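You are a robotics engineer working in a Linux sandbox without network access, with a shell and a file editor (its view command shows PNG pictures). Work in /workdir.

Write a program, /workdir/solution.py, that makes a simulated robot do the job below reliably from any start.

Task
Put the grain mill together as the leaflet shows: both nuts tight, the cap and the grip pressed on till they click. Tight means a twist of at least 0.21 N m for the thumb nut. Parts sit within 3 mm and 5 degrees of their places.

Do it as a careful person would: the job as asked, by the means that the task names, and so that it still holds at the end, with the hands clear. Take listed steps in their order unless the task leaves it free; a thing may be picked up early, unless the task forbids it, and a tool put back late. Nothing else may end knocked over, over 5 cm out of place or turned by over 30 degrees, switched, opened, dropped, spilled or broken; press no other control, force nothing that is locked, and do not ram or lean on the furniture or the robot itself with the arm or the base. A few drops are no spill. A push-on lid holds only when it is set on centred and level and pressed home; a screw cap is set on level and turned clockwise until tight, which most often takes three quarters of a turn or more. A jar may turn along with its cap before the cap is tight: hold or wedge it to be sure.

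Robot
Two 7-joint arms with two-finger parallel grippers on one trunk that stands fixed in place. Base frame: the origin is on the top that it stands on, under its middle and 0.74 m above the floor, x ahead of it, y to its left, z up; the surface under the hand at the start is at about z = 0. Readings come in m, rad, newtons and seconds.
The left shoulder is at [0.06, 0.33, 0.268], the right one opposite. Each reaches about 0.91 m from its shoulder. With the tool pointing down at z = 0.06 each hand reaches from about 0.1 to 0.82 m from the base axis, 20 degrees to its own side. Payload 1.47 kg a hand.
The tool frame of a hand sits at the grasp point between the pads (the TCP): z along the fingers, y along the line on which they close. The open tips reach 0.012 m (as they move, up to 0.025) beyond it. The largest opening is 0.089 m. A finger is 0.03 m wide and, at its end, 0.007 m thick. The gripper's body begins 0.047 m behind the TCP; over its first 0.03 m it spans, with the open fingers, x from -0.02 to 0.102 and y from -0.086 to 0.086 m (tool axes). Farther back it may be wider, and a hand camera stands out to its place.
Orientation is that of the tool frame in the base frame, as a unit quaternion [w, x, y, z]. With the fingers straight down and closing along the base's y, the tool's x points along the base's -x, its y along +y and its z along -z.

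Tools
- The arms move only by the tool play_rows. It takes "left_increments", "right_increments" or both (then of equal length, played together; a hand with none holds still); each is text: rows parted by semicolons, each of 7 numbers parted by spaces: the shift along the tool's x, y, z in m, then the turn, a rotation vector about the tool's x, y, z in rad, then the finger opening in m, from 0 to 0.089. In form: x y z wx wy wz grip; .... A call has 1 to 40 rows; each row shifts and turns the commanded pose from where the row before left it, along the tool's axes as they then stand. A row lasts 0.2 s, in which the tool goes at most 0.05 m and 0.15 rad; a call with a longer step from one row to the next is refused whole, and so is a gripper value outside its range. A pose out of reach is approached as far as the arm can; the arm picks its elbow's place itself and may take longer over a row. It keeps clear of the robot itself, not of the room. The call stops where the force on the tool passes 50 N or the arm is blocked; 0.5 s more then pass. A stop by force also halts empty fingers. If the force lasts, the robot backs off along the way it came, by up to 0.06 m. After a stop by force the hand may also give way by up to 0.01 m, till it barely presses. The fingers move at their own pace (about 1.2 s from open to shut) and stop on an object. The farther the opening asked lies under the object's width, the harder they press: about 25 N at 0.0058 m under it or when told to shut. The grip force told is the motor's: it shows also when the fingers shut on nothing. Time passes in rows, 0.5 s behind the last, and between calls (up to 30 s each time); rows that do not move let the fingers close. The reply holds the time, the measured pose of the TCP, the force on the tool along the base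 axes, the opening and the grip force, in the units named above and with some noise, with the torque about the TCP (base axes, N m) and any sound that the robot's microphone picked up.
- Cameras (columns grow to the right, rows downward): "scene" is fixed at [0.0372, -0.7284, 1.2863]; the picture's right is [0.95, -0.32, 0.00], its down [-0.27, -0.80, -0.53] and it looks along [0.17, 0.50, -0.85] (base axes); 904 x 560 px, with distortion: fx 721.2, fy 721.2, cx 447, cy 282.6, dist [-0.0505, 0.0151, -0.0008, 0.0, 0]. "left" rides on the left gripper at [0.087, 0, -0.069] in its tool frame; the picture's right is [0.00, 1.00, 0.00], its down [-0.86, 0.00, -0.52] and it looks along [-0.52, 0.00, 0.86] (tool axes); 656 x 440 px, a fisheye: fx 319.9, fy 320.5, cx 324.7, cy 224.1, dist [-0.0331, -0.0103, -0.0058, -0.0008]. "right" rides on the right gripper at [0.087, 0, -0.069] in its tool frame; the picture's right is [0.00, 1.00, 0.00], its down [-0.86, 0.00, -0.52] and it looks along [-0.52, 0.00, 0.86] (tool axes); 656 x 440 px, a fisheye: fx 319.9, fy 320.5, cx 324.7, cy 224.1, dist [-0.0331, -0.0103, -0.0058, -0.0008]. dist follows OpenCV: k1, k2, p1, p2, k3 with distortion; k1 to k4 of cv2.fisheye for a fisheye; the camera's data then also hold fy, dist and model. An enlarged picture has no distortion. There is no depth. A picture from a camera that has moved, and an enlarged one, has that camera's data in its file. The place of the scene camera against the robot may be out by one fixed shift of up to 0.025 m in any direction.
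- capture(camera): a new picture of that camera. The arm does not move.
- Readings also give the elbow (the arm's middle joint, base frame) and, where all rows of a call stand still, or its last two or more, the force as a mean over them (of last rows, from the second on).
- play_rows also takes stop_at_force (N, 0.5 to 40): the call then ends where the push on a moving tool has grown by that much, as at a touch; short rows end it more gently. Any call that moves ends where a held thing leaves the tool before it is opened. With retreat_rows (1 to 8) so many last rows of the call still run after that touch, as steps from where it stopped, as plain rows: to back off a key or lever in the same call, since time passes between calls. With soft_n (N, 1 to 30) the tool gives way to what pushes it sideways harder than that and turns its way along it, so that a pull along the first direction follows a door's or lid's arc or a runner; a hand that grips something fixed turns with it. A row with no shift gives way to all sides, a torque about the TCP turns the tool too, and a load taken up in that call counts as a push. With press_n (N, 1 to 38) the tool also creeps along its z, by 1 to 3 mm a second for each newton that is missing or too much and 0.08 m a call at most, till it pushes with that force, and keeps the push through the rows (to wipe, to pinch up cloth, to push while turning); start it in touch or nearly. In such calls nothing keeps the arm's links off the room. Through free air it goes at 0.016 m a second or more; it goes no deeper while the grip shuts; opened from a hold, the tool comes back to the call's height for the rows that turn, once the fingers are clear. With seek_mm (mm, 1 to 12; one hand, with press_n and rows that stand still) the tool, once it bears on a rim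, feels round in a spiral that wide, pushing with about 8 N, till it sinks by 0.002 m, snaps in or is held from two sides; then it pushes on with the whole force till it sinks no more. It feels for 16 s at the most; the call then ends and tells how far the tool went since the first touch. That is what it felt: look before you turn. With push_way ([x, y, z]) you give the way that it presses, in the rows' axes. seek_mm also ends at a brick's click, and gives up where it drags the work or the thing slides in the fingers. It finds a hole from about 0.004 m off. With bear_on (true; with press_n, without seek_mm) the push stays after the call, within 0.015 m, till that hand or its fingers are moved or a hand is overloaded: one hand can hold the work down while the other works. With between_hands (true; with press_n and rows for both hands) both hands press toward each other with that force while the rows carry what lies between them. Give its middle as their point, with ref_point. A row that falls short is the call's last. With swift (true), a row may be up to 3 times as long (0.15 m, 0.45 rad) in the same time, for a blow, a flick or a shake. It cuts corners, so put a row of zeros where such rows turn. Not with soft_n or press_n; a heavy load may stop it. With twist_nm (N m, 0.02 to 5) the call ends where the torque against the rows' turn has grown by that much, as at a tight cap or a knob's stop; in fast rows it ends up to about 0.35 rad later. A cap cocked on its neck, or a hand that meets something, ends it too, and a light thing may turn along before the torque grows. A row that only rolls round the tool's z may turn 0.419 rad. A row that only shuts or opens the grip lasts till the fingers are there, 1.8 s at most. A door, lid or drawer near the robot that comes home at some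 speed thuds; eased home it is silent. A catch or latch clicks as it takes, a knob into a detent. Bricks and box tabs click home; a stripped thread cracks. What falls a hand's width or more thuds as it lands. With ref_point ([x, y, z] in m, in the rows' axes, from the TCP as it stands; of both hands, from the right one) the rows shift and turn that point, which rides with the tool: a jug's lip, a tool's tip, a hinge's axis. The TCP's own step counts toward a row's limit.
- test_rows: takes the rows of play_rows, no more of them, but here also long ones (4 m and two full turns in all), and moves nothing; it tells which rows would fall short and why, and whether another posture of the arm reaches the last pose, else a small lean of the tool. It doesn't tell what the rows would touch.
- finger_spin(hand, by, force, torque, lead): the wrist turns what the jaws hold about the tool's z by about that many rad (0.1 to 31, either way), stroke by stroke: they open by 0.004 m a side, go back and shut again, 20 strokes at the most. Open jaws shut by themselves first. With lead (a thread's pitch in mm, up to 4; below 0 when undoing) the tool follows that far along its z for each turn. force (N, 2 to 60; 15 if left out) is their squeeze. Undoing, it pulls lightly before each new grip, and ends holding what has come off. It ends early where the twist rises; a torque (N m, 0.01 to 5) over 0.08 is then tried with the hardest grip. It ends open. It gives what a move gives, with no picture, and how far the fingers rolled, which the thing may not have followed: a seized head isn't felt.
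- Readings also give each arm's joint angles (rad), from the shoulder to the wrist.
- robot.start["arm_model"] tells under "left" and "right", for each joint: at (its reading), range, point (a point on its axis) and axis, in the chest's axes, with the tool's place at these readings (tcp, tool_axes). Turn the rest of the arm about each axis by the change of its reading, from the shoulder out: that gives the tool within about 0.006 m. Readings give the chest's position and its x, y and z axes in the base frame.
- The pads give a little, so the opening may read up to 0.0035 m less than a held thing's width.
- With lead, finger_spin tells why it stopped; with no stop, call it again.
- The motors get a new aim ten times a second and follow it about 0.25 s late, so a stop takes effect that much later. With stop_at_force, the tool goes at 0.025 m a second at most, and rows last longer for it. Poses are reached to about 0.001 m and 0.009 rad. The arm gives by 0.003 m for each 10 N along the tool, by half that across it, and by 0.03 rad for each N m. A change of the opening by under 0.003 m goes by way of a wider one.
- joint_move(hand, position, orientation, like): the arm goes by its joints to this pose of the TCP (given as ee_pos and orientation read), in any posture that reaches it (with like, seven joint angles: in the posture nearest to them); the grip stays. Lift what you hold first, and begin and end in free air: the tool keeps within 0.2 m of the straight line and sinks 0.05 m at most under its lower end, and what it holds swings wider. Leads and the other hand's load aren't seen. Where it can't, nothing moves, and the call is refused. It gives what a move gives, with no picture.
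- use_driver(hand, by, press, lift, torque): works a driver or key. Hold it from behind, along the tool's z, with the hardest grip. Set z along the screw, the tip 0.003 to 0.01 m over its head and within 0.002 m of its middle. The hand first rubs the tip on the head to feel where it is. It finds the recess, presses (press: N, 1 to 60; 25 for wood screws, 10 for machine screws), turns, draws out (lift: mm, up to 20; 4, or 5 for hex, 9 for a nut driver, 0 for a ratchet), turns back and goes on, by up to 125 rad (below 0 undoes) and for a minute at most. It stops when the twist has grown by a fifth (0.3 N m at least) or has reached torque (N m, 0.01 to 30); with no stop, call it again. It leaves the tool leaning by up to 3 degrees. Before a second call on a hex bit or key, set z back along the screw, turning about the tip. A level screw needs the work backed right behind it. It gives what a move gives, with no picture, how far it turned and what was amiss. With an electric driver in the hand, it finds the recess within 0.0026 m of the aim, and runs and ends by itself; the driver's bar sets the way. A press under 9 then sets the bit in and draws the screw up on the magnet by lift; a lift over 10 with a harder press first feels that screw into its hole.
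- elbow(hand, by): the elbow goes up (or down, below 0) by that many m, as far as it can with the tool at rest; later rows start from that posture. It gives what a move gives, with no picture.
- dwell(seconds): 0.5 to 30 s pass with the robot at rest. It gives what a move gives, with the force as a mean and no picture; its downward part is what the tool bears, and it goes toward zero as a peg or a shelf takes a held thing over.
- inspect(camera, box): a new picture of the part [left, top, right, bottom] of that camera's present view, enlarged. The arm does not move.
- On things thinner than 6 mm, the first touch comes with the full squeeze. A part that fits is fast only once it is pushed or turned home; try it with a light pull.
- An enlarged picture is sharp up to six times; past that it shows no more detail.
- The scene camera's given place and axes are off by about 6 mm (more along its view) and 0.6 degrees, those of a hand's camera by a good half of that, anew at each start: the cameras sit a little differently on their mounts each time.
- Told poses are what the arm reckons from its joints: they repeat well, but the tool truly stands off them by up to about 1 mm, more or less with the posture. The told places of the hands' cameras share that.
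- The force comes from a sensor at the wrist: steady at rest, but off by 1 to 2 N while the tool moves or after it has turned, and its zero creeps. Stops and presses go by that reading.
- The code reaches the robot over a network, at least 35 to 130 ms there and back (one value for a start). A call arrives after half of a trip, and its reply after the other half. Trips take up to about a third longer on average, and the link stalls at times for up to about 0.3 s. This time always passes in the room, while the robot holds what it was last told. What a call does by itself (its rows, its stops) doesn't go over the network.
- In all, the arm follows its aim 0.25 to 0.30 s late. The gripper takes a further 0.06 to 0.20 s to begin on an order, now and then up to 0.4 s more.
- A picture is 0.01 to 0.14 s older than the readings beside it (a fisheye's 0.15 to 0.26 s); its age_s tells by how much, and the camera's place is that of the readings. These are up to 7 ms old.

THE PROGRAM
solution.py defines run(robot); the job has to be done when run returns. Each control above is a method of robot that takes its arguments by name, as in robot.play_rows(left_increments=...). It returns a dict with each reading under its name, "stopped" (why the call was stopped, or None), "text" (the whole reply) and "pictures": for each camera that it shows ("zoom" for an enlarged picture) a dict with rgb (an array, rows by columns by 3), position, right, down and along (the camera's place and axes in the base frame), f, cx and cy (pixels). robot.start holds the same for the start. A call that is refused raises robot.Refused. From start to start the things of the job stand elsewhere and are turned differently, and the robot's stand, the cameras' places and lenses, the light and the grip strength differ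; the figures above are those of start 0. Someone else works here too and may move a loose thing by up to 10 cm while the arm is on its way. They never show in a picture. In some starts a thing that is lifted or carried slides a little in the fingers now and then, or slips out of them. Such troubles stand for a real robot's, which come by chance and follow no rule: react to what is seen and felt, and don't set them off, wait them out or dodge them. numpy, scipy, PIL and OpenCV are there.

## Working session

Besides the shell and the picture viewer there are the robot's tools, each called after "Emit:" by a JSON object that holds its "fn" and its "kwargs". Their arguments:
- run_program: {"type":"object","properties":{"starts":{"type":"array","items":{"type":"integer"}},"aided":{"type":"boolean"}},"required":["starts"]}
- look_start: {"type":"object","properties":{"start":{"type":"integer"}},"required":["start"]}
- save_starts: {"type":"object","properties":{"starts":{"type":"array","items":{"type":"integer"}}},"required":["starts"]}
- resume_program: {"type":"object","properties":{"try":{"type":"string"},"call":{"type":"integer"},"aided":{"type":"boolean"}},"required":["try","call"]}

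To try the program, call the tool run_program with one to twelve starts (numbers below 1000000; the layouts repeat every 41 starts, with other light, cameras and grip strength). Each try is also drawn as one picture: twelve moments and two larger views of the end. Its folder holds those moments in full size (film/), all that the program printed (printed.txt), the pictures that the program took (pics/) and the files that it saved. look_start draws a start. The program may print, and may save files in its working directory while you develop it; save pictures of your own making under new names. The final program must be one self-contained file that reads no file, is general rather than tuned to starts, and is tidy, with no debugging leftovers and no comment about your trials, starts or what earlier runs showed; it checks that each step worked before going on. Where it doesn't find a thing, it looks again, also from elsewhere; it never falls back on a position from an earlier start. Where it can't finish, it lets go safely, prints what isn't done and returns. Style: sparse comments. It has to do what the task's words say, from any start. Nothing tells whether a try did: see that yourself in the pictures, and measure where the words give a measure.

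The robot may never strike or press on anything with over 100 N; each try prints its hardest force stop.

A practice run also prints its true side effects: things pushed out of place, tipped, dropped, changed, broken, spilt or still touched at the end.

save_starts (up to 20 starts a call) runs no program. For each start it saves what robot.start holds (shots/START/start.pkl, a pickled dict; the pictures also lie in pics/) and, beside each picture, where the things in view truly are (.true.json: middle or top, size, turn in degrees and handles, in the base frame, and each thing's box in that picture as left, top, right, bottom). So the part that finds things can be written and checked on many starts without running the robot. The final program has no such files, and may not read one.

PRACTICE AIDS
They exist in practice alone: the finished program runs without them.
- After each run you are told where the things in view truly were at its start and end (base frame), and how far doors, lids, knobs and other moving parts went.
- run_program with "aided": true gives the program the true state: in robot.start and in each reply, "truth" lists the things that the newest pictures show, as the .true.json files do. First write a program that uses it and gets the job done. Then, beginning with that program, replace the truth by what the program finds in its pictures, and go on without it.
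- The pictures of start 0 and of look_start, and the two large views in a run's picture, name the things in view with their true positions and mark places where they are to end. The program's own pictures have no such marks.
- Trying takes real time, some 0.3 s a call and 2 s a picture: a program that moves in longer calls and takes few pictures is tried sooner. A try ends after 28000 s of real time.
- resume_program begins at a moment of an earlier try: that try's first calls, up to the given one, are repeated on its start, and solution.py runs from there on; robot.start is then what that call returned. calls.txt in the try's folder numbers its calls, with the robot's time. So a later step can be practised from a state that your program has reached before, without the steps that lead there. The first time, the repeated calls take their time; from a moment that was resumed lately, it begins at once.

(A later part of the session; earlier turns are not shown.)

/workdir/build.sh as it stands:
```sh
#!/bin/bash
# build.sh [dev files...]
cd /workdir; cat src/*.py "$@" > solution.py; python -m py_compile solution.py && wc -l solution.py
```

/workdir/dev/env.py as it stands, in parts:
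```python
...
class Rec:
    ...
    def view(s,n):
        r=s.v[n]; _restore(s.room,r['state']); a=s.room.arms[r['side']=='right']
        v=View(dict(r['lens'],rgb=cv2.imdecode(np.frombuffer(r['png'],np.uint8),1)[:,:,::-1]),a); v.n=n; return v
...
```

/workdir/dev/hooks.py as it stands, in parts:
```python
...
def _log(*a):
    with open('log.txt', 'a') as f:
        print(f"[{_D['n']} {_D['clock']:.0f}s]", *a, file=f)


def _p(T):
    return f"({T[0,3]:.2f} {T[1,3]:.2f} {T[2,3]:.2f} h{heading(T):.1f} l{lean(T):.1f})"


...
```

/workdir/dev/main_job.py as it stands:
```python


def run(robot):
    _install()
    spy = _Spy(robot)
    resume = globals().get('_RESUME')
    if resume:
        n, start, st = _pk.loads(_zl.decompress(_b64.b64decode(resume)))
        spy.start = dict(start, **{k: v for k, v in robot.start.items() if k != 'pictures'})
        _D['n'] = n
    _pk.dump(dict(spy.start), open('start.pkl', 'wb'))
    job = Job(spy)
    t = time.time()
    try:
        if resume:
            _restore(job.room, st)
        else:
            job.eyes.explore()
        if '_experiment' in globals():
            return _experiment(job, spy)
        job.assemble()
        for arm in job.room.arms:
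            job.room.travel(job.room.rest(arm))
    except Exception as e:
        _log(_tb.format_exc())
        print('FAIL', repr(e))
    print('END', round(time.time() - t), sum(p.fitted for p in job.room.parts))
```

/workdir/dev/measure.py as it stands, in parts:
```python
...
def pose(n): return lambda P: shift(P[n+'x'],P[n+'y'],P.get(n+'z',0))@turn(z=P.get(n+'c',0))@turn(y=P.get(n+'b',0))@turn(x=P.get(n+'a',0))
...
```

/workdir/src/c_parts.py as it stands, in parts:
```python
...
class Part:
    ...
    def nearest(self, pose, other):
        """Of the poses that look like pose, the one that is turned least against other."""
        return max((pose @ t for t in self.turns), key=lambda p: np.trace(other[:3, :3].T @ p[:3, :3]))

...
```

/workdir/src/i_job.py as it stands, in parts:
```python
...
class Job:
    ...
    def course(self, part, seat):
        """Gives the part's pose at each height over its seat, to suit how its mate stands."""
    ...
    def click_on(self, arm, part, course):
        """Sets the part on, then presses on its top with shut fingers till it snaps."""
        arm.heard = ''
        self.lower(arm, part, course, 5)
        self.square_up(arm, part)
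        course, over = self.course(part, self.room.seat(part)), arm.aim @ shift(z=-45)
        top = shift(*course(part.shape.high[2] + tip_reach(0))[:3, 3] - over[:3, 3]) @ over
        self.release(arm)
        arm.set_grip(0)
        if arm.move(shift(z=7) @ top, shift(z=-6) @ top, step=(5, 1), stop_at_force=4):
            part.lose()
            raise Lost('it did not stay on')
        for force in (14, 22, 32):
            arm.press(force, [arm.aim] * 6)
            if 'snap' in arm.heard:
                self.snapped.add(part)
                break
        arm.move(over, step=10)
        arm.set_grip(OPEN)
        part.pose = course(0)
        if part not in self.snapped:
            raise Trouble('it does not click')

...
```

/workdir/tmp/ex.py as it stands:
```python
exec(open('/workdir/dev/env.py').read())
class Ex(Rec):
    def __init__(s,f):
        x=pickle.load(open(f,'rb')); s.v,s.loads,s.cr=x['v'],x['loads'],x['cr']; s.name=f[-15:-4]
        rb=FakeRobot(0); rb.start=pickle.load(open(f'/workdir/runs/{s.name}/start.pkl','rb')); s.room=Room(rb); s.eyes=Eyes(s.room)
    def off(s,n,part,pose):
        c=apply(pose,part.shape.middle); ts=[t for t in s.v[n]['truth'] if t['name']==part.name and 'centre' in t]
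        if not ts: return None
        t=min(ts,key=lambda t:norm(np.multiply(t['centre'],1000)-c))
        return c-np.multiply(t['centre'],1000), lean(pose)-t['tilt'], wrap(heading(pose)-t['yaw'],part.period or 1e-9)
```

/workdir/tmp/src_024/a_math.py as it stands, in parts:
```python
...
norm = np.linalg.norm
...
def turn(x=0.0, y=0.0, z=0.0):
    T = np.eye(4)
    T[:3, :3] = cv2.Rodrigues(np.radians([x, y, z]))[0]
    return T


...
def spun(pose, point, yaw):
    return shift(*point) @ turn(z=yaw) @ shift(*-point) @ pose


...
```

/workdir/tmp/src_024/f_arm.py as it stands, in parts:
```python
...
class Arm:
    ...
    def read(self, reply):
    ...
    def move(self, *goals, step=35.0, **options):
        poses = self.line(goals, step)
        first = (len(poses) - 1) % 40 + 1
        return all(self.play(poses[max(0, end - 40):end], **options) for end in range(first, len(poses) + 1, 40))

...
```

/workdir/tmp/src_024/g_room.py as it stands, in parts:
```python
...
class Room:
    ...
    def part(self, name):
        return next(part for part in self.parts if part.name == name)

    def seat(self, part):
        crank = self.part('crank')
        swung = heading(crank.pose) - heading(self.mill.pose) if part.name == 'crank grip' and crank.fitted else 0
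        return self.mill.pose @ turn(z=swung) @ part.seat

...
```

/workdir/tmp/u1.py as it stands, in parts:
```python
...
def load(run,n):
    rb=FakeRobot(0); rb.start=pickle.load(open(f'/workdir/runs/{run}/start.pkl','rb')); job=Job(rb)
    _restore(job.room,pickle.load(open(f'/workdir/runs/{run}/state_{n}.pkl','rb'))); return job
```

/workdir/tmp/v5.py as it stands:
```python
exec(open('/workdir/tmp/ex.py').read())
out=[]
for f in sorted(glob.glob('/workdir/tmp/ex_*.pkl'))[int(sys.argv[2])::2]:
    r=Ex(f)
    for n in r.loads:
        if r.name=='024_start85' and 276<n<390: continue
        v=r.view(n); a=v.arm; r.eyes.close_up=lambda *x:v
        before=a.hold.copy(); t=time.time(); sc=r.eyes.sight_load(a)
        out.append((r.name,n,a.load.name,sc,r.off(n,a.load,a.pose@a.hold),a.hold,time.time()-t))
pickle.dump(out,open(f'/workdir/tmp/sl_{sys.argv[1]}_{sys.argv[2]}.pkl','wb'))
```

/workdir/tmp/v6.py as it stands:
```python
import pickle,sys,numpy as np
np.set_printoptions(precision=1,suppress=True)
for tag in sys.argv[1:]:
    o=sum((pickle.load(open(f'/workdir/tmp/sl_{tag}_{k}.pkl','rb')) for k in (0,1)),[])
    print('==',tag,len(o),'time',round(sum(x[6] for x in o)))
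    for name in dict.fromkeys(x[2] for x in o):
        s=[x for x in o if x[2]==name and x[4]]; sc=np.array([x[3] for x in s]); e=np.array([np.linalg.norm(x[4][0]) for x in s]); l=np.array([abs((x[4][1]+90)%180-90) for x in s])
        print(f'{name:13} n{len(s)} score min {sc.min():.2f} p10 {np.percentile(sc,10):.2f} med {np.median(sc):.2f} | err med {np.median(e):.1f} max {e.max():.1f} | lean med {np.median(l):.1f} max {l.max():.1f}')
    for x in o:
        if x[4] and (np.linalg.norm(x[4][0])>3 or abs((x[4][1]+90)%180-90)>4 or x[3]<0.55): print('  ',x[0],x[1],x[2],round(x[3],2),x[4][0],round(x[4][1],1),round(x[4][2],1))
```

```bash
cd /workdir && sed -i 's/shift(z=-6) @ top, step/shift(z=-8) @ top, step/' src/i_job.py; export OMP_NUM_THREADS=1 OPENBLAS_NUM_THREADS=1; (python tmp/v5.py new 0 & python tmp/v5.py new 1; wait); python tmp/v6.py new | tail -14; python - <<'E'
import pickle,numpy as np
np.set_printoptions(precision=1,suppress=True)
L=lambda tag:sum((pickle.load(open(f'/workdir/tmp/sl_{tag}_{k}.pkl','rb')) for k in (0,1)),[])
for a,b in zip(L('old'),L('new')):
    if a[4] and np.linalg.norm(a[4][0]-b[4][0])>0.8: print(a[:3],round(a[3],2),a[4][0],round(a[4][1],1),'->',round(b[3],2),b[4][0],round(b[4][1],1),round(b[6],1))
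E
awk 'length>120' src/*.py
```

```text
   024_start82 106 meal drawer 0.55 [-4.9  0.1 -0.5] 0.1 0.6
   024_start84 199 meal drawer 0.68 [-3.7 -0.6  0.2] 0.2 0.2
   024_start84 717 crank 0.5 [-0.6  0.5 -0.6] -1.0 0.3
   024_start88 338 feed worm 0.94 [ 3.4 -0.2 -0.7] 0.2 0.1
   024_start88 341 feed worm 0.92 [ 3.1 -0.1 -0.9] 0.0 -0.1
   023_start60 105 crank 0.43 [ 4.1  3.9 -4.3] -2.1 -0.5
   024_start85 276 feed worm 0.85 [-1.5 -0.4 -2.6] 0.2 -0.7
   024_start85 424 feed worm 0.86 [ 3.1  0.  -1.4] -179.7 0.7
   024_start85 427 feed worm 0.88 [ 1.2  0.  -2.3] -172.3 0.7
   024_start85 872 crank grip 0.39 [ 10.1 -15.6  -6.3] -14.8 -0.0
   024_start85 2550 crank grip 0.56 [1.3 0.3 2.8] 1.6 0.0
   024_start89 663 crank 0.51 [-0.3 -1.8 -1.5] -1.1 -0.2
   024_start89 666 crank 0.61 [ 0.4 -1.8 -3.3] -1.7 -0.1
   024_start91 646 crank 0.72 [ 0.5  1.4 -6.4] -4.7 -1.5
('022_start41', 96, 'meal drawer') 0.53 [-5.6 -0.  -0. ] 0.2 -> 0.53 [-0.8 -0.1  0.1] 0.5 7.1
('022_start41', 98, 'meal drawer') 0.58 [-4.2 -0.1 -0.9] 0.1 -> 0.59 [ 0.7 -0.1 -0.7] 0.3 1.0
('022_start48', 428, 'thumb nut') 0.65 [-1.2  1.7  0. ] 1.6 -> 0.76 [ 0.4 -0.5  0.4] 0.1 1.4
('022_start48', 657, 'crank') 0.52 [-0.4 -0.5 -3. ] 3.0 -> 0.55 [-0.5 -1.1 -0.9] -0.2 7.9
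('022_start50', 661, 'crank') 0.64 [ 0.2  0.1 -2.2] -2.4 -> 0.69 [-0.1 -1.1 -4.1] -1.8 0.9
('023_start59', 131, 'meal drawer') 0.62 [-0.7 -0.2 -1.2] 0.2 -> 0.63 [ 0.8 -0.3 -1.1] 0.2 1.5
('024_start82', 108, 'meal drawer') 0.55 [-4.9  0.3 -0.3] 0.3 -> 0.55 [-0.2  0.2 -0.1] 0.4 7.2
('024_start84', 197, 'meal drawer') 0.6 [-4.7  0.6 -0.2] 0.2 -> 0.78 [-0.1  0.5 -0.4] 0.4 1.2
('024_start86', 142, 'meal drawer') 0.59 [-5.6 -0.1 -0.4] 0.5 -> 0.61 [-0.8 -0.2 -0.3] 0.4 1.2
('024_start86', 144, 'meal drawer') 0.61 [-4.6  0.3 -0.7] 0.4 -> 0.63 [ 0.3  0.2 -0.5] 0.4 1.1
('024_start88', 385, 'grain hopper') 0.58 [-0.5 -1.5  1.8] -1.2 -> 0.75 [-1.  -0.8  0.2] -0.3 1.5
('024_start88', 388, 'grain hopper') 0.6 [ 0.1 -0.5  0. ] -1.5 -> 0.73 [-0.4  0.3 -1.6] -0.6 1.1
('024_start88', 483, 'thumb nut') 0.61 [ 1.7 -0.   1. ] 3.3 -> 0.74 [ 1.3 -0.1  0.3] 0.2 1.8
('023_start52', 381, 'grain hopper') 0.54 [-0.7 -0.7  0.3] -0.9 -> 0.71 [-0.9 -0.4 -1. ] -0.3 1.8
('023_start54', 326, 'grain hopper') 0.54 [ 0.2 -0.2 -0.8] -0.8 -> 0.73 [ 0.2 -0.3  0.4] -0.3 1.2
('023_start58', 762, 'spindle cap') 0.66 [ 0.1  0.3 -0.9] 3.0 -> 0.68 [-1.2 -0.7 -1.1] 3.1 1.4
('024_start85', 276, 'feed worm') 0.59 [  9.4   1.6 -14.9] 17.4 -> 0.85 [-1.5 -0.4 -2.6] 0.2 1.6
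('024_start85', 424, 'feed worm') 0.62 [ 1.5 -0.5 -0.4] -176.7 -> 0.86 [ 3.1  0.  -1.4] -179.7 1.3
('024_start87', 163, 'bearing bush') 0.67 [-1.9  0.7 -0.7] 1.2 -> 0.71 [-1.2  0.5 -0.1] 0.9 1.5
('024_start89', 663, 'crank') 0.5 [-0.2 -1.1 -3.6] 2.1 -> 0.51 [-0.3 -1.8 -1.5] -1.1 7.9
('024_start91', 724, 'crank grip') 0.64 [-0.3  0.6  0.3] -0.5 -> 0.67 [-0.3  0.6  1.2] 1.1 1.3
```

```bash
cd /workdir && cat > tmp/skew.py <<'E'


_old_square = Job.square_up
def _square(job, arm, part):
    rng = np.random.default_rng(int(abs(arm.robot.start['left_ee_pos'][0]) * 1e4))
    mode, angle = int(rng.integers(3)), rng.choice([-1, 1]) * rng.uniform(6, 16)
    if (mode, part.name) in ((1, 'feed worm'), (2, 'crank')):
        _log('SKEW', part.name, angle)
        arm.move(*(spun(arm.aim, job.room.mill.pose[:3, 3], a) for a in np.linspace(0, angle * (0.7 if mode == 1 else 1), 8)), stop_at_force=5)
        return
    if part.name.startswith('crank'):
        _log('SQUARE', part.name, _p(job.room.part('crank').pose))
    _old_square(job, arm, part)
Job.square_up = _square
SEARCHES = 1
E
./build.sh dev/hooks.py tmp/skew.py dev/main_job.py && cat > tmp/v9.py <<'E'
exec(open('/workdir/tmp/ex.py').read())
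r=Ex('/workdir/tmp/ex_024_start85.pkl'); v=r.view(868); room=r.room; a=v.arm
job=Job.__new__(Job); job.room,job.eyes,job.snapped,job.mishaps=room,r.eyes,set(),(Trouble,)
c=room.part('crank'); c.pose=c.pose@turn(z=-8); g=a.load
def play(poses,**k):
    print('play',len(poses),k,_p(poses[-1])); a.aim=a.pose=poses[-1]; a.heard='snap'
    return not (k.get('stop_at_force')==4)
a.play=play
job.click_on(a,g,job.course(g,g.nearest(room.seat(g),g.pose))); print(_p(c.pose),_p(g.pose))
E
python tmp/v9.py
```

```text
2288 solution.py
play 22 {'stop_at_force': 5} (196.72 11.07 235.90 h-53.8 l179.8)
play 16 {'stop_at_force': 6} (208.07 10.17 235.90 h-45.0 l179.8)
play 1 {} (208.07 10.17 235.90 h-45.0 l179.8)
play 5 {} (208.07 9.98 280.90 h-45.0 l179.8)
play 1 {} (208.07 9.98 280.90 h-45.0 l179.8)
play 16 {'stop_at_force': 4} (208.39 9.97 261.41 h-45.0 l179.8)
play 6 {'press_n': 14, 'push_way': [0.0028421118213163457, 0.00309979330481138, 0.9999911568018298]} (208.39 9.97 261.41 h-45.0 l179.8)
play 2 {} (208.07 9.98 280.90 h-45.0 l179.8)
play 1 {} (208.07 9.98 280.90 h-45.0 l179.8)
(208.40 85.01 170.66 h-90.0 l0.0) (208.36 10.00 196.64 h-90.0 l0.0)
```

Emit:
{"fn": "run_program", "kwargs": {"starts": [85,92,93,94,95,96,97,98,99,100,101], "aided": true}}

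```text
start 85: the program ran to its end; ended at 1258 s after 742 calls; force stops 0; side effects: none; picture: runs/025_start85/film.png
truly, at the start (base frame, m): meal drawer middle [0.446, 0.221, 0.019], turned 86.0 degrees; bearing bush middle [0.303, 0.044, 0.012], turned 172.0 degrees; bed stone middle [0.227, 0.307, 0.009], turned -75.0 degrees; spindle middle [0.244, -0.135, 0.09], turned -92.0 degrees; feed worm middle [-0.045, 0.227, 0.011], turned -178.0 degrees; stone case middle [0.199, 0.452, 0.027], turned -82.0 degrees; grain hopper middle [0.499, 0.41, 0.023], turned -8.0 degrees; bridge bar middle [0.301, -0.222, 0.026], turned -92.0 degrees; pillar middle [0.241, -0.219, 0.053], turned -92.0 degrees; pillar middle [0.238, -0.294, 0.053], turned -92.0 degrees; crank middle [0.359, -0.29, 0.015], turned 85.0 degrees; thumb nut middle [0.023, -0.125, 0.008], turned -121.0 degrees; thumb nut middle [0.098, -0.116, 0.008], turned -179.0 degrees; spindle cap middle [0.11, -0.193, 0.008], turned 59.0 degrees; crank grip middle [0.238, -0.049, 0.025], turned 121.0 degrees; grain mill leaflet middle [0.51, -0.074, 0.133], turned -90.0 degrees
truly, at the end (base frame, m): meal drawer middle [0.192, 0.084, 0.027], turned -90.0 degrees; bed stone middle [0.208, 0.086, 0.071], turned -90.0 degrees; spindle middle [0.208, 0.085, 0.13], turned -179.0 degrees; runner stone middle [0.208, 0.086, 0.091], turned -180.0 degrees; feed worm middle [0.208, 0.086, 0.112], turned -3.0 degrees; stone case middle [0.207, 0.085, 0.089], turned -90.0 degrees; grain hopper middle [0.208, 0.085, 0.131], turned -129.0 degrees; bridge bar middle [0.208, 0.086, 0.166], turned -90.0 degrees; pillar middle [0.208, 0.157, 0.115], turned 161.0 degrees; pillar middle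 [0.208, 0.013, 0.115], turned -15.0 degrees; crank middle [0.209, 0.047, 0.193], turned -89.0 degrees; thumb nut middle [0.208, 0.013, 0.179], turned 174.0 degrees; thumb nut middle [0.208, 0.157, 0.179], turned 23.0 degrees; spindle cap middle [0.208, 0.085, 0.208], turned -47.0 degrees; crank grip middle [0.21, 0.009, 0.221], turned -169.0 degrees
END 2181 16

start 92: the program ran to its end; ended at 1240 s after 736 calls; force stops 0; side effects: none; picture: runs/025_start92/film.png
truly, at the start (base frame, m): meal drawer middle [0.45, -0.006, 0.019], turned -86.0 degrees; bearing bush middle [0.601, -0.033, 0.012], turned 84.0 degrees; bed stone middle [0.159, 0.076, 0.009], turned -137.0 degrees; spindle middle [0.348, -0.337, 0.09], turned -89.0 degrees; runner stone middle [0.481, 0.282, 0.01], turned 1.0 degrees; feed worm middle [0.423, -0.21, 0.011], turned -92.0 degrees; stone case middle [0.326, 0.16, 0.027], turned -90.0 degrees; grain hopper middle [0.534, 0.133, 0.023], turned -174.0 degrees; bridge bar middle [0.409, -0.421, 0.026], turned -89.0 degrees; pillar middle [0.349, -0.422, 0.053], turned -89.0 degrees; pillar middle [0.351, -0.497, 0.053], turned -89.0 degrees; crank middle [0.185, -0.485, 0.015], turned 118.0 degrees; thumb nut middle [0.059, -0.499, 0.008], turned 52.0 degrees; thumb nut middle [0.476, -0.175, 0.008], turned 46.0 degrees; spindle cap middle [0.373, -0.27, 0.008], turned -101.0 degrees; crank grip middle [0.184, -0.336, 0.025], turned -98.0 degrees
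truly, at the end (base frame, m): meal drawer middle [0.292, -0.115, 0.027], turned -90.0 degrees; bearing bush middle [0.308, -0.115, 0.062], turned 79.0 degrees; spindle middle [0.309, -0.115, 0.13], turned -89.0 degrees; runner stone middle [0.309, -0.115, 0.091], turned -176.0 degrees; feed worm middle [0.309, -0.115, 0.112], turned 3.0 degrees; stone case middle [0.308, -0.116, 0.089], turned 90.0 degrees; grain hopper middle [0.309, -0.116, 0.131], turned 135.0 degrees; bridge bar middle [0.308, -0.116, 0.166], turned 90.0 degrees; pillar middle [0.308, -0.043, 0.115], turned 15.0 degrees; pillar middle [0.308, -0.187, 0.115], turned -151.0 degrees; crank middle [0.309, -0.153, 0.193], turned -89.0 degrees; thumb nut middle [0.308, -0.187, 0.179], turned 159.0 degrees; thumb nut middle [0.308, -0.043, 0.179], turned 35.0 degrees; spindle cap middle [0.308, -0.116, 0.208], turned 61.0 degrees; crank grip middle [0.31, -0.192, 0.221], turned 11.0 degrees; peg board middle [0.349, -0.422, 0.017], turned -89.0 degrees
END 2086 16

start 93: the program ran to its end; ended at 1423 s after 797 calls; force stops 0; side effects: none; picture: runs/025_start93/film.png
truly, at the start (base frame, m): meal drawer middle [0.541, -0.01, 0.019], turned 11.0 degrees; bearing bush middle [0.131, -0.228, 0.012], turned 178.0 degrees; bed stone middle [0.289, 0.075, 0.009], turned 177.0 degrees; spindle middle [0.338, -0.356, 0.09], turned -88.0 degrees; runner stone middle [0.209, 0.243, 0.01], turned 130.0 degrees; feed worm middle [0.425, -0.172, 0.011], turned 17.0 degrees; stone case middle [0.118, 0.104, 0.027], turned -172.0 degrees; grain hopper middle [0.427, 0.362, 0.023], turned -71.0 degrees; bridge bar middle [0.4, -0.44, 0.026], turned -88.0 degrees; pillar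 middle [0.34, -0.441, 0.053], turned -88.0 degrees; pillar middle [0.342, -0.516, 0.053], turned -88.0 degrees; crank middle [0.289, -0.286, 0.015], turned -171.0 degrees; thumb nut middle [0.1, -0.515, 0.008], turned 165.0 degrees; thumb nut middle [0.46, -0.245, 0.008], turned -48.0 degrees; spindle cap middle [0.039, -0.413, 0.008], turned -7.0 degrees; crank grip middle [0.191, -0.153, 0.025], turned -130.0 degrees
truly, at the end (base frame, m): meal drawer middle [0.292, -0.115, 0.027], turned -90.0 degrees; bearing bush middle [0.309, -0.114, 0.062], turned 139.0 degrees; bed stone middle [0.308, -0.115, 0.071], turned 90.0 degrees; spindle middle [0.308, -0.114, 0.13], turned -91.0 degrees; runner stone middle [0.308, -0.114, 0.091], turned 179.0 degrees; feed worm middle [0.308, -0.114, 0.112], turned 89.0 degrees; stone case middle [0.307, -0.114, 0.089], turned 90.0 degrees; grain hopper middle [0.307, -0.114, 0.131], turned 33.0 degrees; bridge bar middle [0.308, -0.114, 0.166], turned 90.0 degrees; pillar middle [0.308, -0.044, 0.115], turned 43.0 degrees; pillar middle [0.308, -0.186, 0.115], turned -150.0 degrees; crank middle [0.307, -0.152, 0.193], turned -91.0 degrees; thumb nut middle [0.308, -0.187, 0.179], turned -63.0 degrees; thumb nut middle [0.308, -0.043, 0.179], turned 24.0 degrees; spindle cap middle [0.308, -0.114, 0.208], turned -124.0 degrees; crank grip middle [0.307, -0.19, 0.221], turned -166.0 degrees
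END 2456 16

start 94: the program ran to its end; ended at 1262 s after 755 calls; force stops 0; side effects: none; picture: runs/025_start94/film.png
truly, at the start (base frame, m): meal drawer middle [0.425, 0.082, 0.019], turned -145.0 degrees; bearing bush middle [0.208, 0.105, 0.012], turned -16.0 degrees; bed stone middle [0.145, 0.173, 0.009], turned -18.0 degrees; spindle middle [0.286, -0.253, 0.09], turned -85.0 degrees; runner stone middle [0.053, 0.219, 0.01], turned 164.0 degrees; feed worm middle [0.136, 0.052, 0.011], turned 129.0 degrees; stone case middle [0.282, 0.375, 0.027], turned 13.0 degrees; grain hopper middle [0.524, 0.261, 0.023], turned 107.0 degrees; bridge bar middle [0.353, -0.332, 0.026], turned -85.0 degrees; pillar middle [0.294, -0.337, 0.053], turned -85.0 degrees; pillar middle [0.3, -0.412, 0.053], turned -85.0 degrees; crank middle [0.074, -0.156, 0.015], turned -160.0 degrees; thumb nut middle [0.325, -0.525, 0.008], turned 136.0 degrees; thumb nut middle [0.378, -0.107, 0.008], turned -28.0 degrees; spindle cap middle [0.058, -0.471, 0.008], turned 3.0 degrees; crank grip middle [0.431, -0.238, 0.025], turned -102.0 degrees
truly, at the end (base frame, m): meal drawer middle [0.242, -0.066, 0.027], turned -90.0 degrees; bearing bush middle [0.258, -0.065, 0.062], turned -64.0 degrees; bed stone middle [0.258, -0.065, 0.071], turned -90.0 degrees; spindle middle [0.258, -0.065, 0.13], turned 0.0 degrees; runner stone middle [0.259, -0.065, 0.091], turned -90.0 degrees; feed worm middle [0.258, -0.065, 0.112], turned 93.0 degrees; stone case middle [0.257, -0.065, 0.089], turned -90.0 degrees; grain hopper middle [0.257, -0.066, 0.131], turned 39.0 degrees; bridge bar middle [0.259, -0.066, 0.166], turned 90.0 degrees; pillar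 middle [0.258, 0.008, 0.115], turned -2.0 degrees; pillar middle [0.258, -0.137, 0.115], turned 31.0 degrees; crank middle [0.258, -0.103, 0.193], turned -90.0 degrees; thumb nut middle [0.258, 0.007, 0.179], turned -152.0 degrees; thumb nut middle [0.258, -0.137, 0.179], turned -156.0 degrees; spindle cap middle [0.258, -0.066, 0.208], turned 104.0 degrees; crank grip middle [0.258, -0.142, 0.221], turned -103.0 degrees
END 2153 16

start 95: the program ran to its end; ended at 1451 s after 840 calls; force stops 0; side effects: none; picture: runs/025_start95/film.png
truly, at the start (base frame, m): meal drawer middle [0.592, 0.116, 0.019], turned -99.0 degrees; bearing bush middle [0.432, -0.029, 0.012], turned -179.0 degrees; bed stone middle [0.131, -0.075, 0.009], turned -122.0 degrees; spindle middle [0.365, -0.247, 0.09], turned -91.0 degrees; runner stone middle [0.241, 0.334, 0.01], turned -141.0 degrees; feed worm middle [0.166, 0.153, 0.011], turned 19.0 degrees; stone case middle [0.296, 0.167, 0.027], turned -57.0 degrees; grain hopper middle [0.488, 0.25, 0.023], turned 104.0 degrees; bridge bar middle [0.424, -0.332, 0.026], turned -91.0 degrees; pillar middle [0.364, -0.332, 0.053], turned -91.0 degrees; pillar middle [0.364, -0.407, 0.053], turned -91.0 degrees; crank middle [0.176, -0.191, 0.015], turned -80.0 degrees; thumb nut middle [0.273, -0.52, 0.008], turned 175.0 degrees; thumb nut middle [0.465, -0.108, 0.008], turned -68.0 degrees; spindle cap middle [0.192, -0.295, 0.008], turned -141.0 degrees; crank grip middle [0.181, -0.36, 0.025], turned -104.0 degrees
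truly, at the end (base frame, m): meal drawer middle [0.292, -0.065, 0.027], turned -90.0 degrees; bearing bush middle [0.308, -0.065, 0.062], turned 154.0 degrees; bed stone middle [0.308, -0.065, 0.071], turned -90.0 degrees; spindle middle [0.308, -0.064, 0.13], turned 0.0 degrees; runner stone middle [0.309, -0.064, 0.091], turned 91.0 degrees; feed worm middle [0.309, -0.064, 0.112], turned 86.0 degrees; stone case middle [0.309, -0.065, 0.089], turned 90.0 degrees; grain hopper middle [0.309, -0.065, 0.131], turned 62.0 degrees; bridge bar middle [0.309, -0.064, 0.166], turned -90.0 degrees; pillar middle [0.307, 0.007, 0.115], turned 15.0 degrees; pillar middle [0.309, -0.137, 0.115], turned -165.0 degrees; crank middle [0.308, -0.102, 0.193], turned -90.0 degrees; thumb nut middle [0.308, 0.007, 0.179], turned -104.0 degrees; thumb nut middle [0.308, -0.137, 0.179], turned -65.0 degrees; spindle cap middle [0.308, -0.065, 0.208], turned -18.0 degrees; crank grip middle [0.308, -0.141, 0.221], turned 9.0 degrees
END 2526 16

start 96: the program ran to its end; ended at 2000 s after 675 calls; force stops 0; side effects: none; picture: runs/025_start96/film.png
truly, at the start (base frame, m): meal drawer middle [0.598, 0.127, 0.019], turned 44.0 degrees; bearing bush middle [0.322, 0.273, 0.012], turned 69.0 degrees; bed stone middle [0.183, 0.204, 0.009], turned -16.0 degrees; spindle middle [0.388, -0.251, 0.09], turned -95.0 degrees; runner stone middle [0.421, 0.137, 0.01], turned 74.0 degrees; feed worm middle [0.234, 0.069, 0.011], turned 92.0 degrees; stone case middle [0.31, 0.389, 0.027], turned -20.0 degrees; grain hopper middle [0.598, 0.313, 0.023], turned -91.0 degrees; bridge bar middle [0.441, -0.341, 0.026], turned -95.0 degrees; pillar middle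 [0.382, -0.336, 0.053], turned -95.0 degrees; pillar middle [0.375, -0.411, 0.053], turned -95.0 degrees; crank middle [0.234, -0.444, 0.015], turned -98.0 degrees; thumb nut middle [0.325, 0.113, 0.008], turned 33.0 degrees; thumb nut middle [0.194, -0.064, 0.008], turned 18.0 degrees; spindle cap middle [0.177, -0.207, 0.008], turned 12.0 degrees; crank grip middle [0.526, -0.259, 0.025], turned 28.0 degrees
truly, at the end (base frame, m): meal drawer middle [0.342, -0.014, 0.027], turned -90.0 degrees; bearing bush middle [0.293, 0.318, 0.012], turned 79.0 degrees; bed stone middle [0.183, 0.204, 0.009], turned -16.0 degrees; spindle middle [0.388, -0.251, 0.09], turned -95.0 degrees; runner stone middle [0.421, 0.137, 0.01], turned 74.0 degrees; feed worm middle [0.234, 0.069, 0.011], turned 92.0 degrees; stone case middle [0.411, 0.408, 0.027], turned -174.0 degrees; grain hopper middle [0.598, 0.313, 0.023], turned -91.0 degrees; bridge bar middle [0.441, -0.341, 0.026], turned -95.0 degrees; pillar middle [0.382, -0.336, 0.053], turned -95.0 degrees; pillar middle [0.375, -0.411, 0.053], turned -95.0 degrees; crank middle [0.234, -0.444, 0.015], turned -98.0 degrees; thumb nut middle [0.325, 0.113, 0.008], turned 33.0 degrees; thumb nut middle [0.341, -0.033, 0.072], turned -97.0 degrees; spindle cap middle [0.177, -0.207, 0.008], turned 12.0 degrees; crank grip middle [0.526, -0.259, 0.025], turned 28.0 degrees
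FAIL Trouble('bearing bush: it slipped out of the fingers')
END 10867 1

start 97: the program ran to its end; ended at 1480 s after 826 calls; force stops 0; side effects: none; picture: runs/025_start97/film.png
truly, at the start (base frame, m): meal drawer middle [0.434, 0.233, 0.019], turned -17.0 degrees; bearing bush middle [0.44, 0.035, 0.012], turned -81.0 degrees; bed stone middle [0.263, 0.338, 0.009], turned -47.0 degrees; spindle middle [0.285, -0.103, 0.09], turned -67.0 degrees; runner stone middle [0.157, 0.536, 0.01], turned -22.0 degrees; feed worm middle [0.366, 0.414, 0.011], turned 107.0 degrees; stone case middle [0.344, 0.527, 0.027], turned -149.0 degrees; grain hopper middle [0.6, 0.358, 0.023], turned 138.0 degrees; bridge bar middle [0.374, -0.157, 0.026], turned -67.0 degrees; pillar middle [0.319, -0.181, 0.053], turned -67.0 degrees; pillar middle [0.348, -0.25, 0.053], turned -67.0 degrees; crank middle [0.102, 0.064, 0.015], turned -63.0 degrees; thumb nut middle [0.405, -0.392, 0.008], turned 24.0 degrees; thumb nut middle [0.423, 0.083, 0.008], turned -5.0 degrees; spindle cap middle [0.106, -0.063, 0.008], turned 144.0 degrees; crank grip middle [0.157, -0.254, 0.025], turned -109.0 degrees
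truly, at the end (base frame, m): meal drawer middle [0.292, 0.084, 0.027], turned -90.0 degrees; spindle middle [0.308, 0.086, 0.13], turned 1.0 degrees; stone case middle [0.308, 0.084, 0.089], turned -90.0 degrees; grain hopper middle [0.308, 0.084, 0.131], turned 17.0 degrees; bridge bar middle [0.309, 0.085, 0.166], turned -90.0 degrees; pillar middle [0.307, 0.012, 0.115], turned 3.0 degrees; crank middle [0.309, 0.048, 0.193], turned -89.0 degrees; thumb nut middle [0.308, 0.157, 0.179], turned 39.0 degrees; thumb nut middle [0.308, 0.013, 0.179], turned 137.0 degrees; spindle cap middle [0.308, 0.085, 0.208], turned -17.0 degrees; crank grip middle [0.309, 0.009, 0.221], turned -153.0 degrees
END 2615 16

start 98: the program ran to its end; ended at 1715 s after 935 calls; force stops 0; side effects: none; picture: runs/025_start98/film.png
truly, at the start (base frame, m): meal drawer middle [0.375, 0.229, 0.019], turned 76.0 degrees; bearing bush middle [0.191, 0.104, 0.012], turned 21.0 degrees; bed stone middle [0.507, 0.052, 0.009], turned 42.0 degrees; spindle middle [0.462, -0.186, 0.09], turned -92.0 degrees; runner stone middle [0.374, 0.352, 0.01], turned -27.0 degrees; feed worm middle [0.486, 0.21, 0.011], turned -33.0 degrees; stone case middle [0.272, 0.473, 0.027], turned 85.0 degrees; grain hopper middle [0.575, 0.351, 0.023], turned 171.0 degrees; bridge bar middle [0.519, -0.274, 0.026], turned -92.0 degrees; pillar middle [0.459, -0.271, 0.053], turned -92.0 degrees; pillar middle [0.455, -0.346, 0.053], turned -92.0 degrees; crank middle [0.179, 0.003, 0.015], turned -12.0 degrees; thumb nut middle [0.182, -0.299, 0.008], turned 47.0 degrees; thumb nut middle [0.318, -0.361, 0.008], turned -68.0 degrees; spindle cap middle [0.286, -0.179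, 0.008], turned -122.0 degrees; crank grip middle [0.286, -0.102, 0.025], turned -109.0 degrees
truly, at the end (base frame, m): meal drawer middle [0.342, 0.034, 0.027], turned -90.0 degrees; spindle middle [0.358, 0.036, 0.13], turned 0.0 degrees; runner stone middle [0.358, 0.036, 0.091], turned 0.0 degrees; feed worm middle [0.358, 0.035, 0.112], turned -180.0 degrees; stone case middle [0.357, 0.035, 0.089], turned 90.0 degrees; grain hopper middle [0.357, 0.035, 0.131], turned 106.0 degrees; bridge bar middle [0.359, 0.036, 0.166], turned -90.0 degrees; pillar middle [0.359, 0.107, 0.115], turned -15.0 degrees; pillar middle [0.358, -0.037, 0.115], turned -1.0 degrees; crank middle [0.358, -0.002, 0.193], turned -90.0 degrees; thumb nut middle [0.358, -0.037, 0.179], turned 39.0 degrees; thumb nut middle [0.358, 0.107, 0.179], turned -17.0 degrees; spindle cap middle [0.358, 0.036, 0.208], turned 52.0 degrees; crank grip middle [0.358, -0.04, 0.222], turned -52.0 degrees
END 3001 16

start 99: the program ran to its end; ended at 1303 s after 762 calls; force stops 0; side effects: none; picture: runs/025_start99/film.png
truly, at the start (base frame, m): meal drawer middle [0.534, 0.107, 0.019], turned 22.0 degrees; bearing bush middle [0.413, -0.079, 0.012], turned -177.0 degrees; bed stone middle [0.253, 0.197, 0.009], turned -164.0 degrees; spindle middle [0.381, -0.186, 0.09], turned -91.0 degrees; runner stone middle [0.164, -0.016, 0.01], turned 138.0 degrees; feed worm middle [0.242, -0.117, 0.011], turned -96.0 degrees; stone case middle [0.259, 0.459, 0.027], turned -57.0 degrees; grain hopper middle [0.507, 0.384, 0.023], turned 141.0 degrees; bridge bar middle [0.44, -0.272, 0.026], turned -91.0 degrees; pillar middle [0.38, -0.271, 0.053], turned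 -91.0 degrees; pillar middle [0.379, -0.346, 0.053], turned -91.0 degrees; crank middle [0.487, -0.048, 0.015], turned -157.0 degrees; thumb nut middle [0.533, -0.309, 0.008], turned -146.0 degrees; thumb nut middle [0.155, -0.183, 0.008], turned -41.0 degrees; spindle cap middle [0.16, -0.277, 0.008], turned -99.0 degrees; crank grip middle [0.329, -0.085, 0.025], turned 45.0 degrees
truly, at the end (base frame, m): meal drawer middle [0.342, 0.034, 0.027], turned -90.0 degrees; bearing bush middle [0.358, 0.036, 0.062], turned -76.0 degrees; bed stone middle [0.358, 0.035, 0.071], turned -90.0 degrees; spindle middle [0.358, 0.035, 0.13], turned 1.0 degrees; runner stone middle [0.358, 0.035, 0.091], turned -179.0 degrees; feed worm middle [0.358, 0.035, 0.112], turned 91.0 degrees; stone case middle [0.359, 0.034, 0.089], turned -90.0 degrees; grain hopper middle [0.358, 0.035, 0.131], turned 88.0 degrees; bridge bar middle [0.358, 0.035, 0.166], turned -90.0 degrees; pillar middle [0.359, 0.107, 0.115], turned -5.0 degrees; pillar middle [0.358, -0.037, 0.115], turned 12.0 degrees; crank middle [0.359, -0.003, 0.193], turned -89.0 degrees; thumb nut middle [0.358, -0.037, 0.179], turned 179.0 degrees; spindle cap middle [0.358, 0.035, 0.208], turned 54.0 degrees; crank grip middle [0.359, -0.042, 0.221], turned -67.0 degrees
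END 2272 16

start 100: the program ran to its end; ended at 1254 s after 761 calls; force stops 0; side effects: none; picture: runs/025_start100/film.png
truly, at the start (base frame, m): meal drawer middle [0.571, 0.252, 0.019], turned 176.0 degrees; bearing bush middle [0.468, 0.34, 0.012], turned 4.0 degrees; bed stone middle [0.17, 0.301, 0.009], turned 118.0 degrees; spindle middle [0.401, -0.073, 0.09], turned -104.0 degrees; runner stone middle [0.266, 0.4, 0.01], turned 180.0 degrees; feed worm middle [0.51, 0.116, 0.011], turned 20.0 degrees; stone case middle [0.316, 0.578, 0.027], turned -4.0 degrees; grain hopper middle [0.49, 0.498, 0.023], turned -79.0 degrees; bridge bar middle [0.439, -0.17, 0.026], turned -104.0 degrees; pillar middle [0.381, -0.156, 0.053], turned -104.0 degrees; pillar middle [0.363, -0.228, 0.053], turned -104.0 degrees; crank middle [0.102, -0.15, 0.015], turned 57.0 degrees; thumb nut middle [0.233, -0.057, 0.008], turned 73.0 degrees; thumb nut middle [0.147, 0.199, 0.008], turned -123.0 degrees; spindle cap middle [0.198, 0.146, 0.008], turned -48.0 degrees; crank grip middle [0.53, -0.045, 0.025], turned -110.0 degrees
truly, at the end (base frame, m): meal drawer middle [0.342, 0.136, 0.027], turned -90.0 degrees; bearing bush middle [0.359, 0.136, 0.062], turned -16.0 degrees; bed stone middle [0.358, 0.135, 0.071], turned 90.0 degrees; spindle middle [0.359, 0.136, 0.13], turned -90.0 degrees; runner stone middle [0.358, 0.136, 0.091], turned 180.0 degrees; feed worm middle [0.359, 0.136, 0.112], turned 0.0 degrees; stone case middle [0.357, 0.135, 0.089], turned 90.0 degrees; grain hopper middle [0.357, 0.135, 0.131], turned 157.0 degrees; bridge bar middle [0.358, 0.136, 0.166], turned -90.0 degrees; pillar middle [0.358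, 0.207, 0.115], turned -147.0 degrees; pillar middle [0.358, 0.062, 0.115], turned -16.0 degrees; crank middle [0.358, 0.098, 0.193], turned -90.0 degrees; thumb nut middle [0.358, 0.063, 0.179], turned 60.0 degrees; thumb nut middle [0.358, 0.207, 0.179], turned -40.0 degrees; spindle cap middle [0.359, 0.136, 0.208], turned -5.0 degrees; crank grip middle [0.358, 0.06, 0.221], turned -97.0 degrees
END 2253 16

start 101: the program ran to its end; ended at 1468 s after 823 calls; force stops 0; side effects: none; picture: runs/025_start101/film.png
truly, at the start (base frame, m): meal drawer middle [0.443, -0.132, 0.019], turned 175.0 degrees; bearing bush middle [0.485, 0.0, 0.012], turned -166.0 degrees; bed stone middle [0.224, 0.113, 0.009], turned 78.0 degrees; spindle middle [0.31, -0.347, 0.09], turned -87.0 degrees; runner stone middle [0.034, 0.211, 0.01], turned -24.0 degrees; feed worm middle [0.269, -0.007, 0.011], turned 90.0 degrees; stone case middle [0.363, 0.238, 0.027], turned -102.0 degrees; grain hopper middle [0.51, 0.275, 0.023], turned 120.0 degrees; bridge bar middle [0.373, -0.429, 0.026], turned -87.0 degrees; pillar middle [0.314, -0.432, 0.053], turned -87.0 degrees; pillar middle [0.317, -0.507, 0.053], turned -87.0 degrees; crank middle [0.177, -0.029, 0.02], turned 148.0 degrees; thumb nut middle [0.419, -0.003, 0.008], turned -123.0 degrees; thumb nut middle [0.134, -0.208, 0.008], turned 97.0 degrees; spindle cap middle [0.393, -0.269, 0.008], turned -128.0 degrees; crank grip middle [0.471, -0.333, 0.025], turned -96.0 degrees
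truly, at the end (base frame, m): meal drawer middle [0.292, -0.115, 0.027], turned -90.0 degrees; bed stone middle [0.308, -0.115, 0.071], turned -90.0 degrees; spindle middle [0.308, -0.114, 0.13], turned -90.0 degrees; runner stone middle [0.308, -0.114, 0.091], turned 0.0 degrees; feed worm middle [0.308, -0.114, 0.112], turned 180.0 degrees; stone case middle [0.307, -0.115, 0.089], turned 90.0 degrees; grain hopper middle [0.307, -0.116, 0.131], turned 35.0 degrees; bridge bar middle [0.308, -0.115, 0.166], turned 90.0 degrees; pillar middle [0.308, -0.044, 0.115], turned 20.0 degrees; pillar middle [0.308, -0.187, 0.115], turned -150.0 degrees; crank middle [0.308, -0.152, 0.193], turned -90.0 degrees; thumb nut middle [0.308, -0.187, 0.179], turned -148.0 degrees; thumb nut middle [0.308, -0.043, 0.179], turned -95.0 degrees; spindle cap middle [0.308, -0.115, 0.208], turned -99.0 degrees; crank grip middle [0.307, -0.191, 0.221], turned -66.0 degrees; peg board middle [0.313, -0.432, 0.017], turned -87.0 degrees
END 2614 16
```

```bash
cd /workdir; for d in runs/025_*; do echo $d; grep -E 'TROUBLE|REFUSED|leant|thud|FAIL|SKEW|SQUARE' $d/log.txt | cut -c1-200 | head -20; done
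```

```text
runs/025_start100
[650 1062s] SKEW crank 10.235444144973375
[662 1080s] TROUBLE spindle cap Lost('it is no longer where it was') ['fetch', 'pick', 'take', 'track']
[747 1232s] SQUARE crank grip (358.61 135.57 172.34 h-85.8 l1.4)
runs/025_start101
[180 283s]   . joint_move {'hand': 'right'} heard: thud | stopped (right hand): the held thing left the tool; the commanded pose is now the measured one
[180 283s] TROUBLE bed stone Lost('it slipped out of the fingers') ['go', 'travel', 'swing', 'swing', 'arrive']
[341 591s] TROUBLE stone case Lost('it slipped out of the fingers') ['fetch', 'make_room', 'move_aside', 'pick', 'move', 'play', 'arrive']
[756 1357s] SKEW crank 6.212859827005375
[810 1446s] SQUARE crank grip (308.02 -115.02 172.04 h-87.9 l1.4)
runs/025_start85
[268 426s] SKEW feed worm -12.249139238048162
[638 1050s] SQUARE crank (208.34 85.75 173.05 h-93.6 l0.0)
[729 1240s] SQUARE crank grip (208.49 85.31 170.56 h-88.9 l1.6)
runs/025_start92
[653 1087s] SKEW crank -9.755267441258919
[723 1218s] SQUARE crank grip (308.12 -115.71 172.12 h-99.7 l1.9)
runs/025_start93
[454 785s]   . play_rows {} heard: thud
[454 785s] TROUBLE thumb nut Lost('it slipped out of the fingers') ['fetch', 'pick', 'move', 'play', 'arrive']
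[709 1253s] SKEW crank -15.202865409426412
[783 1397s] SQUARE crank grip (307.86 -114.58 172.13 h-98.7 l1.4)
runs/025_start94
[314 522s] SKEW feed worm 10.884292524129588
[673 1126s] SQUARE crank (258.32 -65.96 173.28 h-90.2 l0.3)
[742 1241s] SQUARE crank grip (258.22 -65.62 172.32 h-87.2 l1.1)
runs/025_start95
[103 135s] TROUBLE meal drawer Lost('it slipped out of the fingers') ['fit_drawer', 'move_aside', 'pick', 'move', 'play', 'arrive']
[287 459s] TROUBLE feed worm Lost('it slipped out of the fingers') ['fetch', 'pick', 'move', 'play', 'arrive']
[368 623s] SKEW feed worm -14.124431071176181
[737 1258s] SQUARE crank (309.39 -64.79 171.82 h-87.9 l0.1)
[828 1433s] SQUARE crank grip (307.87 -65.35 172.01 h-90.2 l1.0)
runs/025_start96
[103 145s]   . joint_move {'hand': 'left'} heard: thud | stopped (left hand): the held thing left the tool; the commanded pose is now the measured one
[103 145s] TROUBLE meal drawer Lost('it slipped out of the fingers') ['fit_drawer', 'move_aside', 'set_down', 'go', 'travel', 'swing', 'swing', 'arrive']
[172 323s]   . play_rows {} heard: thud
[172 323s] TROUBLE bearing bush Lost('it slipped out of the fingers') ['fetch', 'make_room', 'move_aside', 'pick', 'move', 'play', 'arrive']
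[226 498s] TROUBLE bearing bush Lost('it slipped out of the fingers') ['fetch', 'make_room', 'move_aside', 'pick', 'move', 'play', 'arrive']
[298 744s] TROUBLE bearing bush Lost('it slipped out of the fingers') ['fetch', 'make_room', 'move_aside', 'set_down', 'move', 'play', 'arrive']
[368 995s] TROUBLE bearing bush Lost('it slipped out of the fingers') ['fetch', 'make_room', 'move_aside', 'pick', 'move', 'play', 'arrive']
[404 1109s] TROUBLE bearing bush Lost('it is no longer where it was') ['fetch', 'make_room', 'move_aside', 'pick', 'take', 'track']
[428 1176s] TROUBLE bearing bush Lost('it slipped out of the fingers') ['fetch', 'make_room', 'move_aside', 'pick', 'move', 'play', 'arrive']
[468 1306s] TROUBLE bearing bush Lost('it lies where no hand can take it') ['fetch', 'make_room', 'nudge']
[570 1623s] TROUBLE bearing bush Trouble('no hand can take it to its place') ['fetch']
[650 1898s] TROUBLE bearing bush Trouble('no hand can take it to its place') ['fetch']
runs/025_start97
[286 466s] TROUBLE stone case Lost('it is no longer where it was') ['fetch', 'pick', 'take', 'track']
[527 899s] TROUBLE thumb nut Lost('it slipped out of the fingers') ['fetch', 'make_room', 'move_aside', 'pick', 'move', 'play', 'arrive']
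[685 1189s] SQUARE crank (308.26 84.33 172.96 h-90.9 l0.1)
[694 1202s] TROUBLE spindle cap Trouble('the hand cannot get at it') ['fetch', 'pick', 'take']
[699 1208s] TROUBLE spindle cap Trouble('the hand cannot get at it') ['fetch', 'pick', 'take']
[707 1222s] TROUBLE spindle cap Trouble('the hand cannot get at it') ['fetch', 'pick', 'take']
[712 1228s] TROUBLE spindle cap Trouble('the hand cannot get at it') ['fetch', 'pick', 'take']
[813 1460s] SQUARE crank grip (309.00 85.22 172.04 h-89.9 l1.3)
runs/025_start98
[98 144s] TROUBLE meal drawer Lost('it slipped out of the fingers') ['fit_drawer', 'move_aside', 'pick', 'move', 'play', 'arrive']
[183 318s] TROUBLE bearing bush Lost('it slipped out of the fingers') ['fetch', 'make_room', 'move_aside', 'pick', 'move', 'play', 'arrive']
[184 319s]   . play_rows {} heard: thud
[262 507s] TROUBLE bearing bush Lost('it slipped out of the fingers') ['fetch', 'make_room', 'move_aside', 'set_down', 'go', 'travel', 'swing', 'swing', 'arrive']
[263 508s]   . play_rows {} heard: thud
[771 1353s]   . play_rows {} heard: thud | stopped in row 13 (left hand): the held thing left the tool; the commanded pose is now the measured one
[771 1353s] TROUBLE crank Lost('it slipped out of the fingers') ['fetch', 'pick', 'move', 'play', 'arrive']
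[803 1446s]   . joint_move {'hand': 'left'} heard: thud
[803 1446s] TROUBLE crank Lost('it slipped out of the fingers') ['fetch', 'make_room', 'move_aside', 'set_down', 'go', 'travel', 'swing', 'swing', 'arrive']
[866 1600s] SKEW crank -15.674202212301395
[922 1693s] SQUARE crank grip (358.59 35.51 172.35 h-105.0 l1.5)
runs/025_start99
[106 144s] TROUBLE meal drawer Lost('it is no longer where it was') ['fit_drawer', 'move_aside', 'pick', 'take', 'track']
[656 1097s] SQUARE crank (357.49 36.33 172.89 h-88.6 l0.1)
[749 1284s] SQUARE crank grip (357.80 35.33 172.59 h-88.4 l1.3)
```

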